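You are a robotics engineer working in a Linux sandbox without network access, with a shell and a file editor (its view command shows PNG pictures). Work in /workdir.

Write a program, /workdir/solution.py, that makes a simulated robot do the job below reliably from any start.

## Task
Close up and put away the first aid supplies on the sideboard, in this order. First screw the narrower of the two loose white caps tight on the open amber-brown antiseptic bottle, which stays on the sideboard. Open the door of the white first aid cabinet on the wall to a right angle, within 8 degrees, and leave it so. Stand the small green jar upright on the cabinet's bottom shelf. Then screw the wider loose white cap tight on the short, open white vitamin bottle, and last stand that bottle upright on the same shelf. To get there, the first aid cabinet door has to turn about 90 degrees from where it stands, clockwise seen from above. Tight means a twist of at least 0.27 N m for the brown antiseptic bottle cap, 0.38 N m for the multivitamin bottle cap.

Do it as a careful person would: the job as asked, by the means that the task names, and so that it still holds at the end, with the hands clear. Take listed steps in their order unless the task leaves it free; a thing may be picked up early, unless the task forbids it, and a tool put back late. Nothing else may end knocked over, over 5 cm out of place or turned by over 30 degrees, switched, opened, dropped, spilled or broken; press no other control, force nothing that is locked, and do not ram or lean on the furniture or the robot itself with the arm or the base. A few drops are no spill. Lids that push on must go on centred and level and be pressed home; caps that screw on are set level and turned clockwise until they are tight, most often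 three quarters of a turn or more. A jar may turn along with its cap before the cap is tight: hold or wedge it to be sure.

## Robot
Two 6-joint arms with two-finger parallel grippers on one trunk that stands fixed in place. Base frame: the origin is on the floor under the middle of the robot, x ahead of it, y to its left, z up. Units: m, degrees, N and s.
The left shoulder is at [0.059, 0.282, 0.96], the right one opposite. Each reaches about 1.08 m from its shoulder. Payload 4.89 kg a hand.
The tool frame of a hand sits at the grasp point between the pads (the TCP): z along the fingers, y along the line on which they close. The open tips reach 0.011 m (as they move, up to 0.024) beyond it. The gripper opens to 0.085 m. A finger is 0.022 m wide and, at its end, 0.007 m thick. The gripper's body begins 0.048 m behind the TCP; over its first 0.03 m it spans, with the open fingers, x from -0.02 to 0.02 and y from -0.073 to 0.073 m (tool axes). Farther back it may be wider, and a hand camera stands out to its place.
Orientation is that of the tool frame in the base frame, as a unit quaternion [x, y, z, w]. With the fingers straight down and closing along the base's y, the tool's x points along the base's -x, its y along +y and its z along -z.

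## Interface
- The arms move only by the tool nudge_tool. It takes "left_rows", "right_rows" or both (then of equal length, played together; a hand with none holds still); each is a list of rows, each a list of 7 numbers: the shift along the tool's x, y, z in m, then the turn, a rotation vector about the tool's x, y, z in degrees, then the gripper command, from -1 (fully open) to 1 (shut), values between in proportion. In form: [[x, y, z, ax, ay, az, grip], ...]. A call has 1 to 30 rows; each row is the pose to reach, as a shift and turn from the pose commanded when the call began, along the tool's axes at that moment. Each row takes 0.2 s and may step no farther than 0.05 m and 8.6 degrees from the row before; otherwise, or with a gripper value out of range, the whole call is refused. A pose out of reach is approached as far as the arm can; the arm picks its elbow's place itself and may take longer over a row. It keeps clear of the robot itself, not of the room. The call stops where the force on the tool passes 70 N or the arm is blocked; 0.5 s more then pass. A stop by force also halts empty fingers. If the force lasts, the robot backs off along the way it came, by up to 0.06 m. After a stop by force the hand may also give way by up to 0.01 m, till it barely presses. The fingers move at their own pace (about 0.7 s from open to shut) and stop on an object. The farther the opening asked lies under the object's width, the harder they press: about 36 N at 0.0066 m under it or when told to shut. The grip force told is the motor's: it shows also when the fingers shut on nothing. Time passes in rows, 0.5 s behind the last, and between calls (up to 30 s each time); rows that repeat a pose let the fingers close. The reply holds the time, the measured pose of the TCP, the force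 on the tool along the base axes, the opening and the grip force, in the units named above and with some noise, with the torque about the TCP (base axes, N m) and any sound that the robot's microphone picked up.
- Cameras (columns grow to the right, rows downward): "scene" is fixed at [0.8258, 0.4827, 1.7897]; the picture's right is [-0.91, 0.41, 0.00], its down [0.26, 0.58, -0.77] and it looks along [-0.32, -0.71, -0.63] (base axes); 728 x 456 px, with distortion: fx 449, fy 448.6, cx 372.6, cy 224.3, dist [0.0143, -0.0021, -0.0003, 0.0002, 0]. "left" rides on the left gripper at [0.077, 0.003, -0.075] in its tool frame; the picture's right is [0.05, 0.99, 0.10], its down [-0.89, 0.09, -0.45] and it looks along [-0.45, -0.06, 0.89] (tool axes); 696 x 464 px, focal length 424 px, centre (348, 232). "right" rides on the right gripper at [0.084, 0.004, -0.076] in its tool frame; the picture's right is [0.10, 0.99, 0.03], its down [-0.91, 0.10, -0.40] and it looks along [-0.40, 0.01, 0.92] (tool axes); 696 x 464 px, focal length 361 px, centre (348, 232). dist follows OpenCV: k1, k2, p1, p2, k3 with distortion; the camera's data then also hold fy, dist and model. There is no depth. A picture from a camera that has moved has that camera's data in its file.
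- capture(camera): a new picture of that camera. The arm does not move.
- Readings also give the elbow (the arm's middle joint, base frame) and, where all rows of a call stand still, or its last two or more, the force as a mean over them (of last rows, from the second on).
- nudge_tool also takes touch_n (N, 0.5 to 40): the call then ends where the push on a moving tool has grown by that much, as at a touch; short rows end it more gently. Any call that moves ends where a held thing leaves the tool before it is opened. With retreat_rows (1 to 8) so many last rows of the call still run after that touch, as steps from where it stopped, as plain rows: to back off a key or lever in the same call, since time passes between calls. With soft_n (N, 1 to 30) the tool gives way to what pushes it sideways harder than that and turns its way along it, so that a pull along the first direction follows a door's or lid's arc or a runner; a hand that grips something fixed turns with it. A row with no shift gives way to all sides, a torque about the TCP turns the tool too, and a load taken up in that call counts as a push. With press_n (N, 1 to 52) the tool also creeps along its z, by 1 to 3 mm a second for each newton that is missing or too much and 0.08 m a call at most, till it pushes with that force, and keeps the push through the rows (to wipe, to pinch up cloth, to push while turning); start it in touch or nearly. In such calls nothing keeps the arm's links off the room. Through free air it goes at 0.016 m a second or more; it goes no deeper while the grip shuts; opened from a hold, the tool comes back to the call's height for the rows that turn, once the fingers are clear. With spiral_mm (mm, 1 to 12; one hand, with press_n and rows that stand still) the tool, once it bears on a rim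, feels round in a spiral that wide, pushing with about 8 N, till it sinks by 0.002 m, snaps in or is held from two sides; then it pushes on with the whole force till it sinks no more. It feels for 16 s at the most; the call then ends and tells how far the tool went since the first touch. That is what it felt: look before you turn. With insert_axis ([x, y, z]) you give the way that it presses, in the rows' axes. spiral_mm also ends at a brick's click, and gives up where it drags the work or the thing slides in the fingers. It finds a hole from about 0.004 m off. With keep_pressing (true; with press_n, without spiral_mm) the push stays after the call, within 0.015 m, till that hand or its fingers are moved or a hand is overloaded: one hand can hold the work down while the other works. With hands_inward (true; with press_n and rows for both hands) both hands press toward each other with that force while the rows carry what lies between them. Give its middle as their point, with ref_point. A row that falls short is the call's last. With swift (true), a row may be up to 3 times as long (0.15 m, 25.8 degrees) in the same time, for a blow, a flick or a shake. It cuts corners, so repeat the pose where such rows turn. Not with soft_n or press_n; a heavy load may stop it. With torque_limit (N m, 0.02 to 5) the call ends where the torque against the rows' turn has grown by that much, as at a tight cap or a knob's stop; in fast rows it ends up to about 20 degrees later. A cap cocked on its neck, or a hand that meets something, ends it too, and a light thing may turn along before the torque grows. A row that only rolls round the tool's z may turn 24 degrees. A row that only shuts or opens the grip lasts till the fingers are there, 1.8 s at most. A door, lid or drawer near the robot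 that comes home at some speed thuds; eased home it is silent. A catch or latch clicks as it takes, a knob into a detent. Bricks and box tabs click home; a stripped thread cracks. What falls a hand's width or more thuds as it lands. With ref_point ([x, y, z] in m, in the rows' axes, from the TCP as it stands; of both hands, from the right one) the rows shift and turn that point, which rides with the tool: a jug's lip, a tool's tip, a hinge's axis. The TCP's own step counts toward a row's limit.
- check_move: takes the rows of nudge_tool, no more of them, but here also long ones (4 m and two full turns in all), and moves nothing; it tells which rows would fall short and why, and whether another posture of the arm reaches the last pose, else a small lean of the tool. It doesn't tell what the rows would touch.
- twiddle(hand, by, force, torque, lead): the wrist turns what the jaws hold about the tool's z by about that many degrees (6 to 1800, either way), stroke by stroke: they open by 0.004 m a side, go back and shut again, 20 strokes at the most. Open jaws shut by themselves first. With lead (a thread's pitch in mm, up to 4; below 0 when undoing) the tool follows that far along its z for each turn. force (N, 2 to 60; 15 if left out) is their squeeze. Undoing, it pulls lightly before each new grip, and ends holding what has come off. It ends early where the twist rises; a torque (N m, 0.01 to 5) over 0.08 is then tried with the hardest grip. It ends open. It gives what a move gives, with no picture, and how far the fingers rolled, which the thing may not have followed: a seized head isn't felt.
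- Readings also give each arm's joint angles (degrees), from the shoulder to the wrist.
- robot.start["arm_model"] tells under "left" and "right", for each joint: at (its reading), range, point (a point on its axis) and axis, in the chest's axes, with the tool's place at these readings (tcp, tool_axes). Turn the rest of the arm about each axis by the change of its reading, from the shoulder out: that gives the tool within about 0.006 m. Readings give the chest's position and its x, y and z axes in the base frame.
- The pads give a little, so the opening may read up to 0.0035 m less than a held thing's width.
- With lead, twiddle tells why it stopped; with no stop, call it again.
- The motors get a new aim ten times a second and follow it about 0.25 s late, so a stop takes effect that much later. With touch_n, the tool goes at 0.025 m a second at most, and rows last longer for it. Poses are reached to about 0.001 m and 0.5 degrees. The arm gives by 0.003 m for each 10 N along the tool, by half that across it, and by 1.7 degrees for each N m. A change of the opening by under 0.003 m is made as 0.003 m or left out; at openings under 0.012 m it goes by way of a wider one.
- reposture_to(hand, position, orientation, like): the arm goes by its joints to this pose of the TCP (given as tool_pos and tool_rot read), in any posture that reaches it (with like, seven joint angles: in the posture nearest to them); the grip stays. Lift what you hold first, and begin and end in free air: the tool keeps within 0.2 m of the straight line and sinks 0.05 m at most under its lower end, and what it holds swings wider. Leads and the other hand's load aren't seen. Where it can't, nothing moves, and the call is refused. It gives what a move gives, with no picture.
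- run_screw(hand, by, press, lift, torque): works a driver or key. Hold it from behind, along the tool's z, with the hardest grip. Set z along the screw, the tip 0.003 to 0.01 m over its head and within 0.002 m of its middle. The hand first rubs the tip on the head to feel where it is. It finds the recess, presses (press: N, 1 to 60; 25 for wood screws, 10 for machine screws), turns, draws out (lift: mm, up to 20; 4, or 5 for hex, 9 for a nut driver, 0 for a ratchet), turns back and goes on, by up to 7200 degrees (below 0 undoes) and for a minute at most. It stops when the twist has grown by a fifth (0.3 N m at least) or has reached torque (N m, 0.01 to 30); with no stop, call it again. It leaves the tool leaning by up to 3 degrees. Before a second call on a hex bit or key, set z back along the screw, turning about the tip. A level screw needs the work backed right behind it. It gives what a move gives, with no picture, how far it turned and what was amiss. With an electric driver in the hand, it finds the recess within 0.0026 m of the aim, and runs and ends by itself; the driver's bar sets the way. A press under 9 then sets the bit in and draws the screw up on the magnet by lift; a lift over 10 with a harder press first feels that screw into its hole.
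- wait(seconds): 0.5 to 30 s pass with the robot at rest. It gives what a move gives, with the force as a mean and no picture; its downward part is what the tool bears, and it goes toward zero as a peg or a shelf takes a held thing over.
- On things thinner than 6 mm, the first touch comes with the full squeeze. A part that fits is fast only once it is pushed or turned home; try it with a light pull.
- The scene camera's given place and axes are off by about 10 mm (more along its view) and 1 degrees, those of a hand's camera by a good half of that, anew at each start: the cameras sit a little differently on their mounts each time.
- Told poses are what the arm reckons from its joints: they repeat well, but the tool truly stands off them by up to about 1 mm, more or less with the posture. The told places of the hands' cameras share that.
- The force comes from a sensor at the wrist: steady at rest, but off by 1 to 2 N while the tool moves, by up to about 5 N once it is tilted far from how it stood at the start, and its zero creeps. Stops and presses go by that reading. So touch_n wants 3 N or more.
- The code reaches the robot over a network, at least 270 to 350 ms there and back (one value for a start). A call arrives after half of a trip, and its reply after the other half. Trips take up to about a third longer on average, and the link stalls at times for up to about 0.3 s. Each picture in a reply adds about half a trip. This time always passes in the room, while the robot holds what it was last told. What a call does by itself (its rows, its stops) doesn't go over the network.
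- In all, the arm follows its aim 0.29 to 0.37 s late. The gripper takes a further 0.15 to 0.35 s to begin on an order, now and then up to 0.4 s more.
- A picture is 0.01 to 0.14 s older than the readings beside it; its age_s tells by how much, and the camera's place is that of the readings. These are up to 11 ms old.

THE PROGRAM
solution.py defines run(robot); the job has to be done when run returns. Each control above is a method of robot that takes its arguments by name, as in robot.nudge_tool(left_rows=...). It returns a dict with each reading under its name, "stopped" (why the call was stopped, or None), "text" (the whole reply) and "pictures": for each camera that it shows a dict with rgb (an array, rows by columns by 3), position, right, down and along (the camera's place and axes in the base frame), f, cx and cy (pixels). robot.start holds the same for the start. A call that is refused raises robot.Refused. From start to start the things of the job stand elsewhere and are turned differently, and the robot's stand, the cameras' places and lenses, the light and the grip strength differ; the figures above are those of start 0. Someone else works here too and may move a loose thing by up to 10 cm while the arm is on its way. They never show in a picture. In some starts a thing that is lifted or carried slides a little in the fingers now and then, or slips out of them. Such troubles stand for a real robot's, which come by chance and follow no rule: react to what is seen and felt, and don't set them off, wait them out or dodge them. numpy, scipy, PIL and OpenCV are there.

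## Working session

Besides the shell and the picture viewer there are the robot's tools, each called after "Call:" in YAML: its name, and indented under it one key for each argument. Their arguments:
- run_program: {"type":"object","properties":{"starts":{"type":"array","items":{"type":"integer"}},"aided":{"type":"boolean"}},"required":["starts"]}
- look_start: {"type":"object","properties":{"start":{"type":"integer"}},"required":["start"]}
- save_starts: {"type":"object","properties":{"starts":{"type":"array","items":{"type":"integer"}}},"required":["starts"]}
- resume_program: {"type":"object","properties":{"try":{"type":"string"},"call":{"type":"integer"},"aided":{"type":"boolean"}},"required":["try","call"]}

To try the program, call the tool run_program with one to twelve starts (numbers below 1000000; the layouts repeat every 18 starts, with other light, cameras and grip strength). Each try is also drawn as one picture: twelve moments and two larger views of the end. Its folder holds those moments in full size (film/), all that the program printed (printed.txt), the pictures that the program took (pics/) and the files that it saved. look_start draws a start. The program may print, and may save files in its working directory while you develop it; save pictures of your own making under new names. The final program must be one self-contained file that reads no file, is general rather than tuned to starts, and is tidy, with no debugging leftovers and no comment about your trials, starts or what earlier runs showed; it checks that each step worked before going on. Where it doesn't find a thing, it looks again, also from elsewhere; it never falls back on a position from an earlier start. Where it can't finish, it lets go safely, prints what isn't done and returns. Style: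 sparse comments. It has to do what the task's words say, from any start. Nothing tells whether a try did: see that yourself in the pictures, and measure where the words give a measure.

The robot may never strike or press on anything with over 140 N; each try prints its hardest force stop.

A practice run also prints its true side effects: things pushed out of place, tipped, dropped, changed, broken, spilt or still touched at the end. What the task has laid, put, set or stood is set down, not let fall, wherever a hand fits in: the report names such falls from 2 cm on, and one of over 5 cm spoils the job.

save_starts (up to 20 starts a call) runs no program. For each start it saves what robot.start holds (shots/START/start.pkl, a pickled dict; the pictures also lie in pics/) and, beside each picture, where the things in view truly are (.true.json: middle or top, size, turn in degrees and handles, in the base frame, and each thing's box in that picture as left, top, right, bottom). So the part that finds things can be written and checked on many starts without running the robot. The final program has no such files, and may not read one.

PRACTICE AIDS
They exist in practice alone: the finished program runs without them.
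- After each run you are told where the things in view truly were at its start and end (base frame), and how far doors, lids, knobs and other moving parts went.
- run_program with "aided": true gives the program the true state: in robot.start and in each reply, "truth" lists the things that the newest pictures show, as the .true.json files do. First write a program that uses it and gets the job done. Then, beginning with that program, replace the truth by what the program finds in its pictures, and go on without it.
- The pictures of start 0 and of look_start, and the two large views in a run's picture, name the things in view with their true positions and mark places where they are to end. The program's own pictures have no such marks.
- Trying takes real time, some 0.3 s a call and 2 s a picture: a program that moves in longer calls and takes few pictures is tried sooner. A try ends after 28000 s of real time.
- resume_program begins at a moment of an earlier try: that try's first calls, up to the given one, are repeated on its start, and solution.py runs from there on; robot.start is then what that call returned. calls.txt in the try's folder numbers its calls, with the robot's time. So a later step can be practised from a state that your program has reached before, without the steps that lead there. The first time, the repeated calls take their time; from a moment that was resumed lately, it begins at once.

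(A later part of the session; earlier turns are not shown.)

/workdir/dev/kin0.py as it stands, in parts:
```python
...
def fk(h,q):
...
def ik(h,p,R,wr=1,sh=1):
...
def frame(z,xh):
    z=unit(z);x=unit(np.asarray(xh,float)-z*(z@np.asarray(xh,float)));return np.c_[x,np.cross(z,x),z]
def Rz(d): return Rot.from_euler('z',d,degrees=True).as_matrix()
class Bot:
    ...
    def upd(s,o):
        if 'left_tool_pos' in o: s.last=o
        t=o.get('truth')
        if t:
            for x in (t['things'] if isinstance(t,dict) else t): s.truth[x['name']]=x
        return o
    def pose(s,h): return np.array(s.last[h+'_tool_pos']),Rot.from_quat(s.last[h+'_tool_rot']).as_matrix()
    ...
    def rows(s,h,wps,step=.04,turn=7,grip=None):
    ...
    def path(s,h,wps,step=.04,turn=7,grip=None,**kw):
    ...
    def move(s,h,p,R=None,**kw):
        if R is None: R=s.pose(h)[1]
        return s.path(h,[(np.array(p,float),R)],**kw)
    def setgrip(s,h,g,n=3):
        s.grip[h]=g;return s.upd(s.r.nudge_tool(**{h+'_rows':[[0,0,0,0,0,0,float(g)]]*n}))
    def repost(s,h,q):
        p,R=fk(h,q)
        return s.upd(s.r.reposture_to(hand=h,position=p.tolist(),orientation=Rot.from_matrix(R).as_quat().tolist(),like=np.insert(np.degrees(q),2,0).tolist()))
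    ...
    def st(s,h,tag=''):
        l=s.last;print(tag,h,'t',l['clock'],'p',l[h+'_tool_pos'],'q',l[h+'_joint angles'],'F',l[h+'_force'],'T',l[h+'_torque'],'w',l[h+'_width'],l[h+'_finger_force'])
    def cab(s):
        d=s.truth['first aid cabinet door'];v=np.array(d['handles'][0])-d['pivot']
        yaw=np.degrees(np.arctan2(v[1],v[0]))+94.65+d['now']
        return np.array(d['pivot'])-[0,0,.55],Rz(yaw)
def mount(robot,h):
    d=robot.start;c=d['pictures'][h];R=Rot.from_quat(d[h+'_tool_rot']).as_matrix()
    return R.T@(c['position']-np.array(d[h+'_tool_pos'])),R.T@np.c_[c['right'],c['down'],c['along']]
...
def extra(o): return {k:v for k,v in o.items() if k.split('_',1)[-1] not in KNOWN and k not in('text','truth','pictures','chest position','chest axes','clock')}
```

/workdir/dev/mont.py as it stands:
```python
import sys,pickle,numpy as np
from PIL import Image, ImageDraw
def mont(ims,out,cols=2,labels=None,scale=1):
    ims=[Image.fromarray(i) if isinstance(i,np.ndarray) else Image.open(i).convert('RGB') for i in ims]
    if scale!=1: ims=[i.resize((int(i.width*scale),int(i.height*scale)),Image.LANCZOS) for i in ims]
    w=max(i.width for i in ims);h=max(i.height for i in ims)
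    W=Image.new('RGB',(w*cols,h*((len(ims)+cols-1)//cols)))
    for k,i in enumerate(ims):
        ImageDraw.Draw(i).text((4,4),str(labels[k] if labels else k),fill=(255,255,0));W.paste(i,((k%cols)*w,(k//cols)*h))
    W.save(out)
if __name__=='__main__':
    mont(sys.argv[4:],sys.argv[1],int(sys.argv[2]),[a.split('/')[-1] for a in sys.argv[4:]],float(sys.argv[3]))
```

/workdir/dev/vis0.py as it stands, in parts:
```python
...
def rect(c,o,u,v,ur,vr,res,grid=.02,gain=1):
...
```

View /workdir/view/a.png

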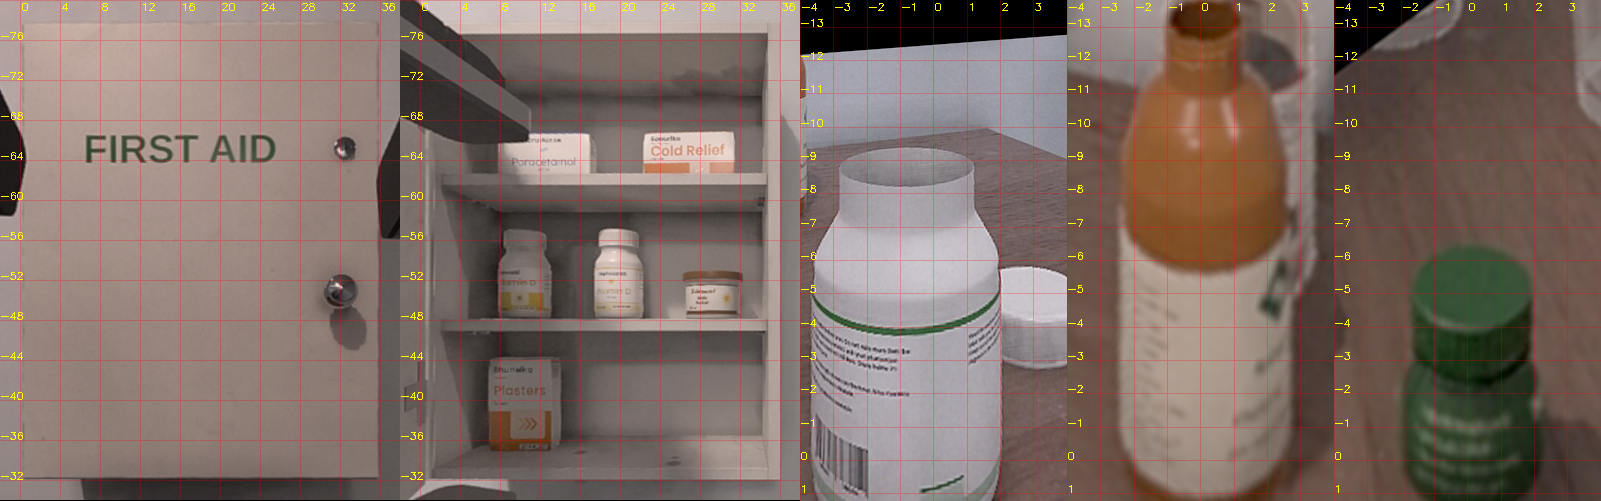

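```bash
cd /workdir; cat >> dev/vis0.py <<'E'
import json
def start(s): return pickle.load(open(f'/workdir/shots/{s}/start.pkl','rb'))
def truth0(s):
    T={t['name']:t for t in json.load(open(f'/workdir/shots/{s%18}/pics/000_scene.true.json'))['things']}
    d=T['first aid cabinet door'];v=np.array(d['handles'][0])-d['pivot'];yaw=np.degrees(np.arctan2(v[1],v[0]))+94.65
    return np.array([*d['pivot'][:2],T['green balm jar']['foot_top_z'][0]]),yaw,T
E
cat > dev/t4.py <<'E'
exec(open('/workdir/dev/vis0.py').read())
X,Y,Z=np.eye(3)
ims=[rect(start(s)['pictures']['scene'],Z*.797,X,-Y,(-.25,.25),(-.65,.65),.0025,.1,2) for s in (2,6)]
ims+=[rect(start(s)['pictures']['scene'],Z*0,X,-Z,(-.3,.25),(-1.8,-.5),.0025,.1,2) for s in (7,10,15,11)]
H=max(i.shape[0] for i in ims)
cv2.imwrite('view/a.png',np.hstack([np.pad(i,((0,H-i.shape[0]),(0,0),(0,0))) for i in ims])[...,::-1])
ims=[]
for s in range(18):
    O,yaw,T=truth0(s);X,Y,Z=Rz(yaw).T
    ims.append(rect(start(s)['pictures']['left' if yaw>20 else 'right'],O,-Y,-X,(-.35,.5),(-.2,.33),.0025,.1,1.5))
mont(ims,'view/b.png',5)
E
python3 dev/t4.py
```

```text
(no output)
```

View /workdir/view/a.png

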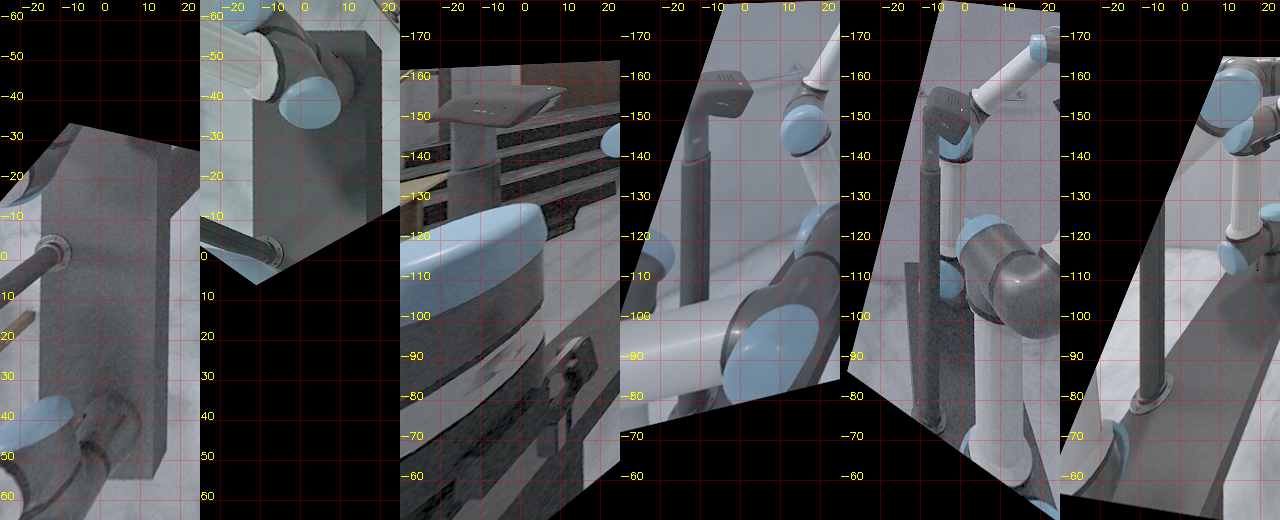

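View /workdir/view/b.png

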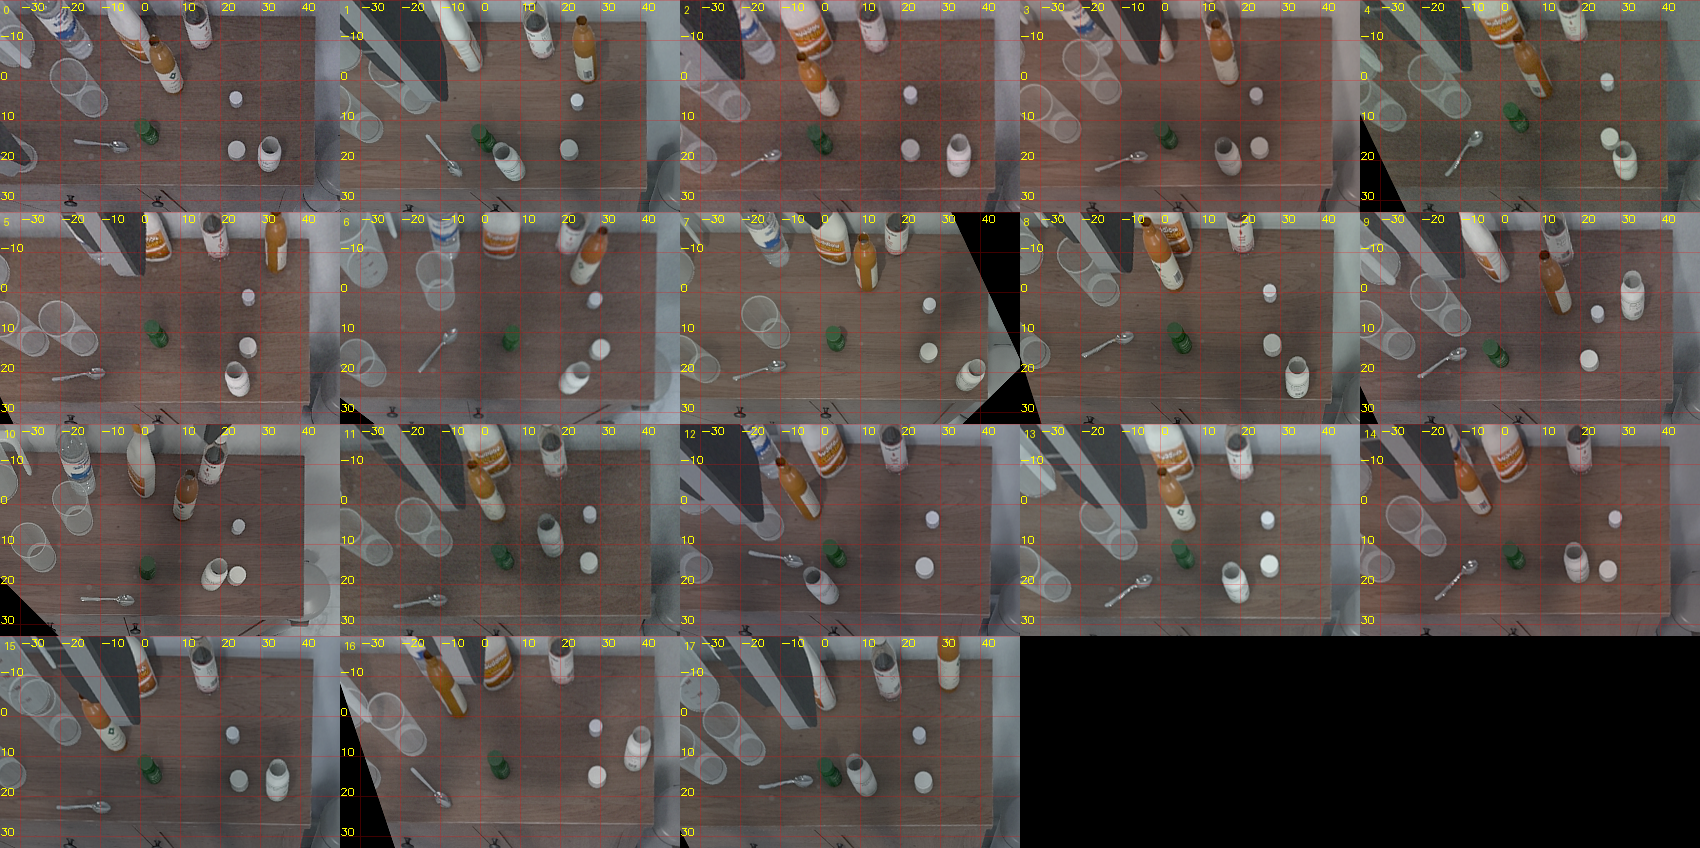

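```bash
cd /workdir; cat > dev/e5.py <<'E'
def run(robot):
    b=Bot(robot);O,C=b.cab();W=lambda *v:O+C@np.array(v,float);V=lambda *v:C@np.array(v,float)
    O[2]=b.truth['green balm jar']['foot_top_z'][0];Z=np.array([0,0,1.]);h='right';print(mount(robot,h))
    def G(t,up): 
        t=np.radians(t);return frame(V(np.cos(t),0,-np.sin(t)),up*V(np.sin(t),0,np.cos(t)))
    def touch(t,up,z0,x=-.06,g=1):
        b.move(h,W(x,-.165,.11),G(t,up),grip=g);b.move(h,W(x,-.165,z0),G(t,up));b.setgrip(h,g,2);f=np.array(b.last[h+'_force']);m=np.array(b.last[h+'_torque'])
        o=b.upd(robot.nudge_tool(right_rows=b.rows(h,[(W(x,-.165,0),G(t,up))],step=.003)[:30],touch_n=4))
        F=C.T@(np.array(b.last[h+'_force'])-f);M=C.T@(np.array(b.last[h+'_torque'])-m)
        print(t,up,g,C.T@(b.pose(h)[0]-O),F,M,bool(o['stopped']))
        b.move(h,W(x,-.165,.11),G(t,up))
    b.move(h,W(-.25,-.165,.2),G(90,-1))
    touch(90,-1,.04,-.15,1);touch(90,-1,.04,-.15,0);touch(90,-1,.04,-.15,-1)
    touch(45,-1,.05);touch(35,-1,.07,-.1);touch(25,-1,.08,-.14)
    b.move(h,W(-.3,-.3,.25),G(60,-1))
    q=b.q(h);q1=q.copy();q1[4]=-q[4]*.5;b.st(h)
    o=b.path(h,[fk(h,q+(q1-q)*k/30) for k in range(1,31)]);b.st(h);print(np.degrees(q1),extra(o))
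    b.repost(h,ik(h,W(-.25,-.165,.2),G(20,1),-1));b.st(h)
    touch(20,1,.05);touch(10,1,.06);touch(0,1,.07)
E
cat dev/kin0.py dev/e5.py > solution.py
```

```text
(no output)
```

Call:
run_program:
  starts: [16]
  aided: true

```text
start 16: the program ran to its end; ended at 100 s after 49 calls; force stops 0; side effects: none; picture: runs/008_start16/film.png
truly, at the start (base frame, m): brown antiseptic bottle middle [0.82, 0.174, 0.861], turned 102.0 degrees; first aid cabinet door middle [0.827, -0.061, 1.345], turned to 0.0 degrees (shut 0.0, open 105.0); green balm jar middle [0.671, 0.061, 0.82], turned 90.0 degrees; multivitamin bottle middle [0.713, -0.265, 0.843], turned 134.0 degrees
truly, at the end (base frame, m): brown antiseptic bottle middle [0.82, 0.174, 0.861], turned 102.0 degrees; first aid cabinet door middle [0.827, -0.061, 1.345], turned to 0.0 degrees (shut 0.0, open 105.0); green balm jar middle [0.671, 0.061, 0.82], turned 90.0 degrees; multivitamin bottle middle [0.713, -0.265, 0.843], turned 134.0 degrees; balm jar lid middle [0.671, 0.061, 0.842], turned 90.0 degrees; brown antiseptic bottle cap middle [0.785, -0.166, 0.803], turned 70.0 degrees; lid middle [0.912, -0.079, 0.924], turned -134.0 degrees; medicine bottle middle [0.912, -0.079, 0.863], turned -134.0 degrees; multivitamin bottle cap middle [0.665, -0.175, 0.804], turned 80.0 degrees; surface cleaner bottle middle [0.897, 0.087, 0.907], turned -54.0 degrees; surface cleaner bottle trigger middle [0.879, 0.111, 0.975], turned to -0.0 degrees (shut 0.0, open 20.0); water bottle middle [0.909, 0.233, 0.901], turned -22.0 degrees; teaspoon middle [0.62, 0.231, 0.802], turned -133.0 degrees; lid middle [0.909, 0.233, 1.005], turned -22.0 degrees; tumbler middle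 [0.734, 0.285, 0.841], turned -147.0 degrees
truly, parts that move: first aid cabinet door turns from 0 (shut) to 105 (open) degrees: 0 at the start, 0 to 0 on the way, 0 at the end; surface cleaner bottle trigger turns from 0 (shut) to 20 (open) degrees: -0 at the start, -0 to -0 on the way, -0 at the end; right sideboard door turns from 0 (shut) to 108 (open) degrees: 0 at the start, 0 to 0 on the way, 0 at the end
(array([ 0.0808,  0.0041, -0.0779]), array([[ 0.0359, -0.887 , -0.4604],
       [ 0.9953,  0.0731, -0.0632],
       [ 0.0897, -0.456 ,  0.8855]]))
90 -1 1 [-0.1502 -0.165   0.0237] [-0.0138 -0.2997  0.7   ] [0.0023 0.0499 0.01  ] True
90 -1 0 [-0.1502 -0.1645  0.0218] [0.3089 0.1859 0.4   ] [-0.0254  0.1013  0.    ] True
90 -1 -1 [-0.1497 -0.1646  0.0106] [-0.0092 -0.1998  1.3   ] [0.0908 0.0158 0.01  ] True
45 -1 1 [-0.0606 -0.165   0.0243] [0.7085 0.1675 0.7   ] [-0.0177  0.0509 -0.02  ] True
35 -1 1 [-0.1    -0.165   0.0223] [0.  0.  1.3] [0.0065 0.1399 0.01  ] True
25 -1 1 [-0.1398 -0.1653  0.043 ] [-0.0722  0.604  -0.1   ] [-0.0327 -0.0586 -0.08  ] True
 right t 62.3 p [0.5265, -0.1953, 1.0453] q [13.2, -6.8, 0.0, 123.5, 146.3, 95.3, 9.1] F [1.3, 0.1, -0.2] T [-0.02, 0.14, -0.03] w 0.0 46.7
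 right t 70.1 p [0.2819, -0.0629, 1.4106] q [13.2, -7.0, 0.0, 123.6, 146.3, -47.5, 9.3] F [-2.5, -0.9, 1.0] T [-0.19, 0.2, -0.17] w 0.0 46.4
[ 13.2   -6.8  123.5  146.3  -47.65   9.1 ] {'stopped': None, "right joints allow a turn about the tool's z of": [160.0, -180.0]}
 right t 74.0 p [0.5697, -0.0587, 0.9953] q [33.8, 17.6, 0.0, 102.2, 6.9, -118.9, 11.5] F [1.8, 0.3, 0.6] T [-0.02, 0.15, -0.05] w 0.0 46.3
20 1 1 [-0.06   -0.1651  0.0207] [-0.2136 -0.2905  0.7   ] [0.0323 0.0486 0.01  ] True
10 1 1 [-0.06   -0.1653  0.0374] [ 0.3996 -0.0184  0.2   ] [-0.0181  0.0409  0.02  ] True
0 1 1 [-0.0599 -0.165   0.053 ] [-0.481   0.4226  0.8   ] [ 0.0141  0.0894 -0.05  ] True
```

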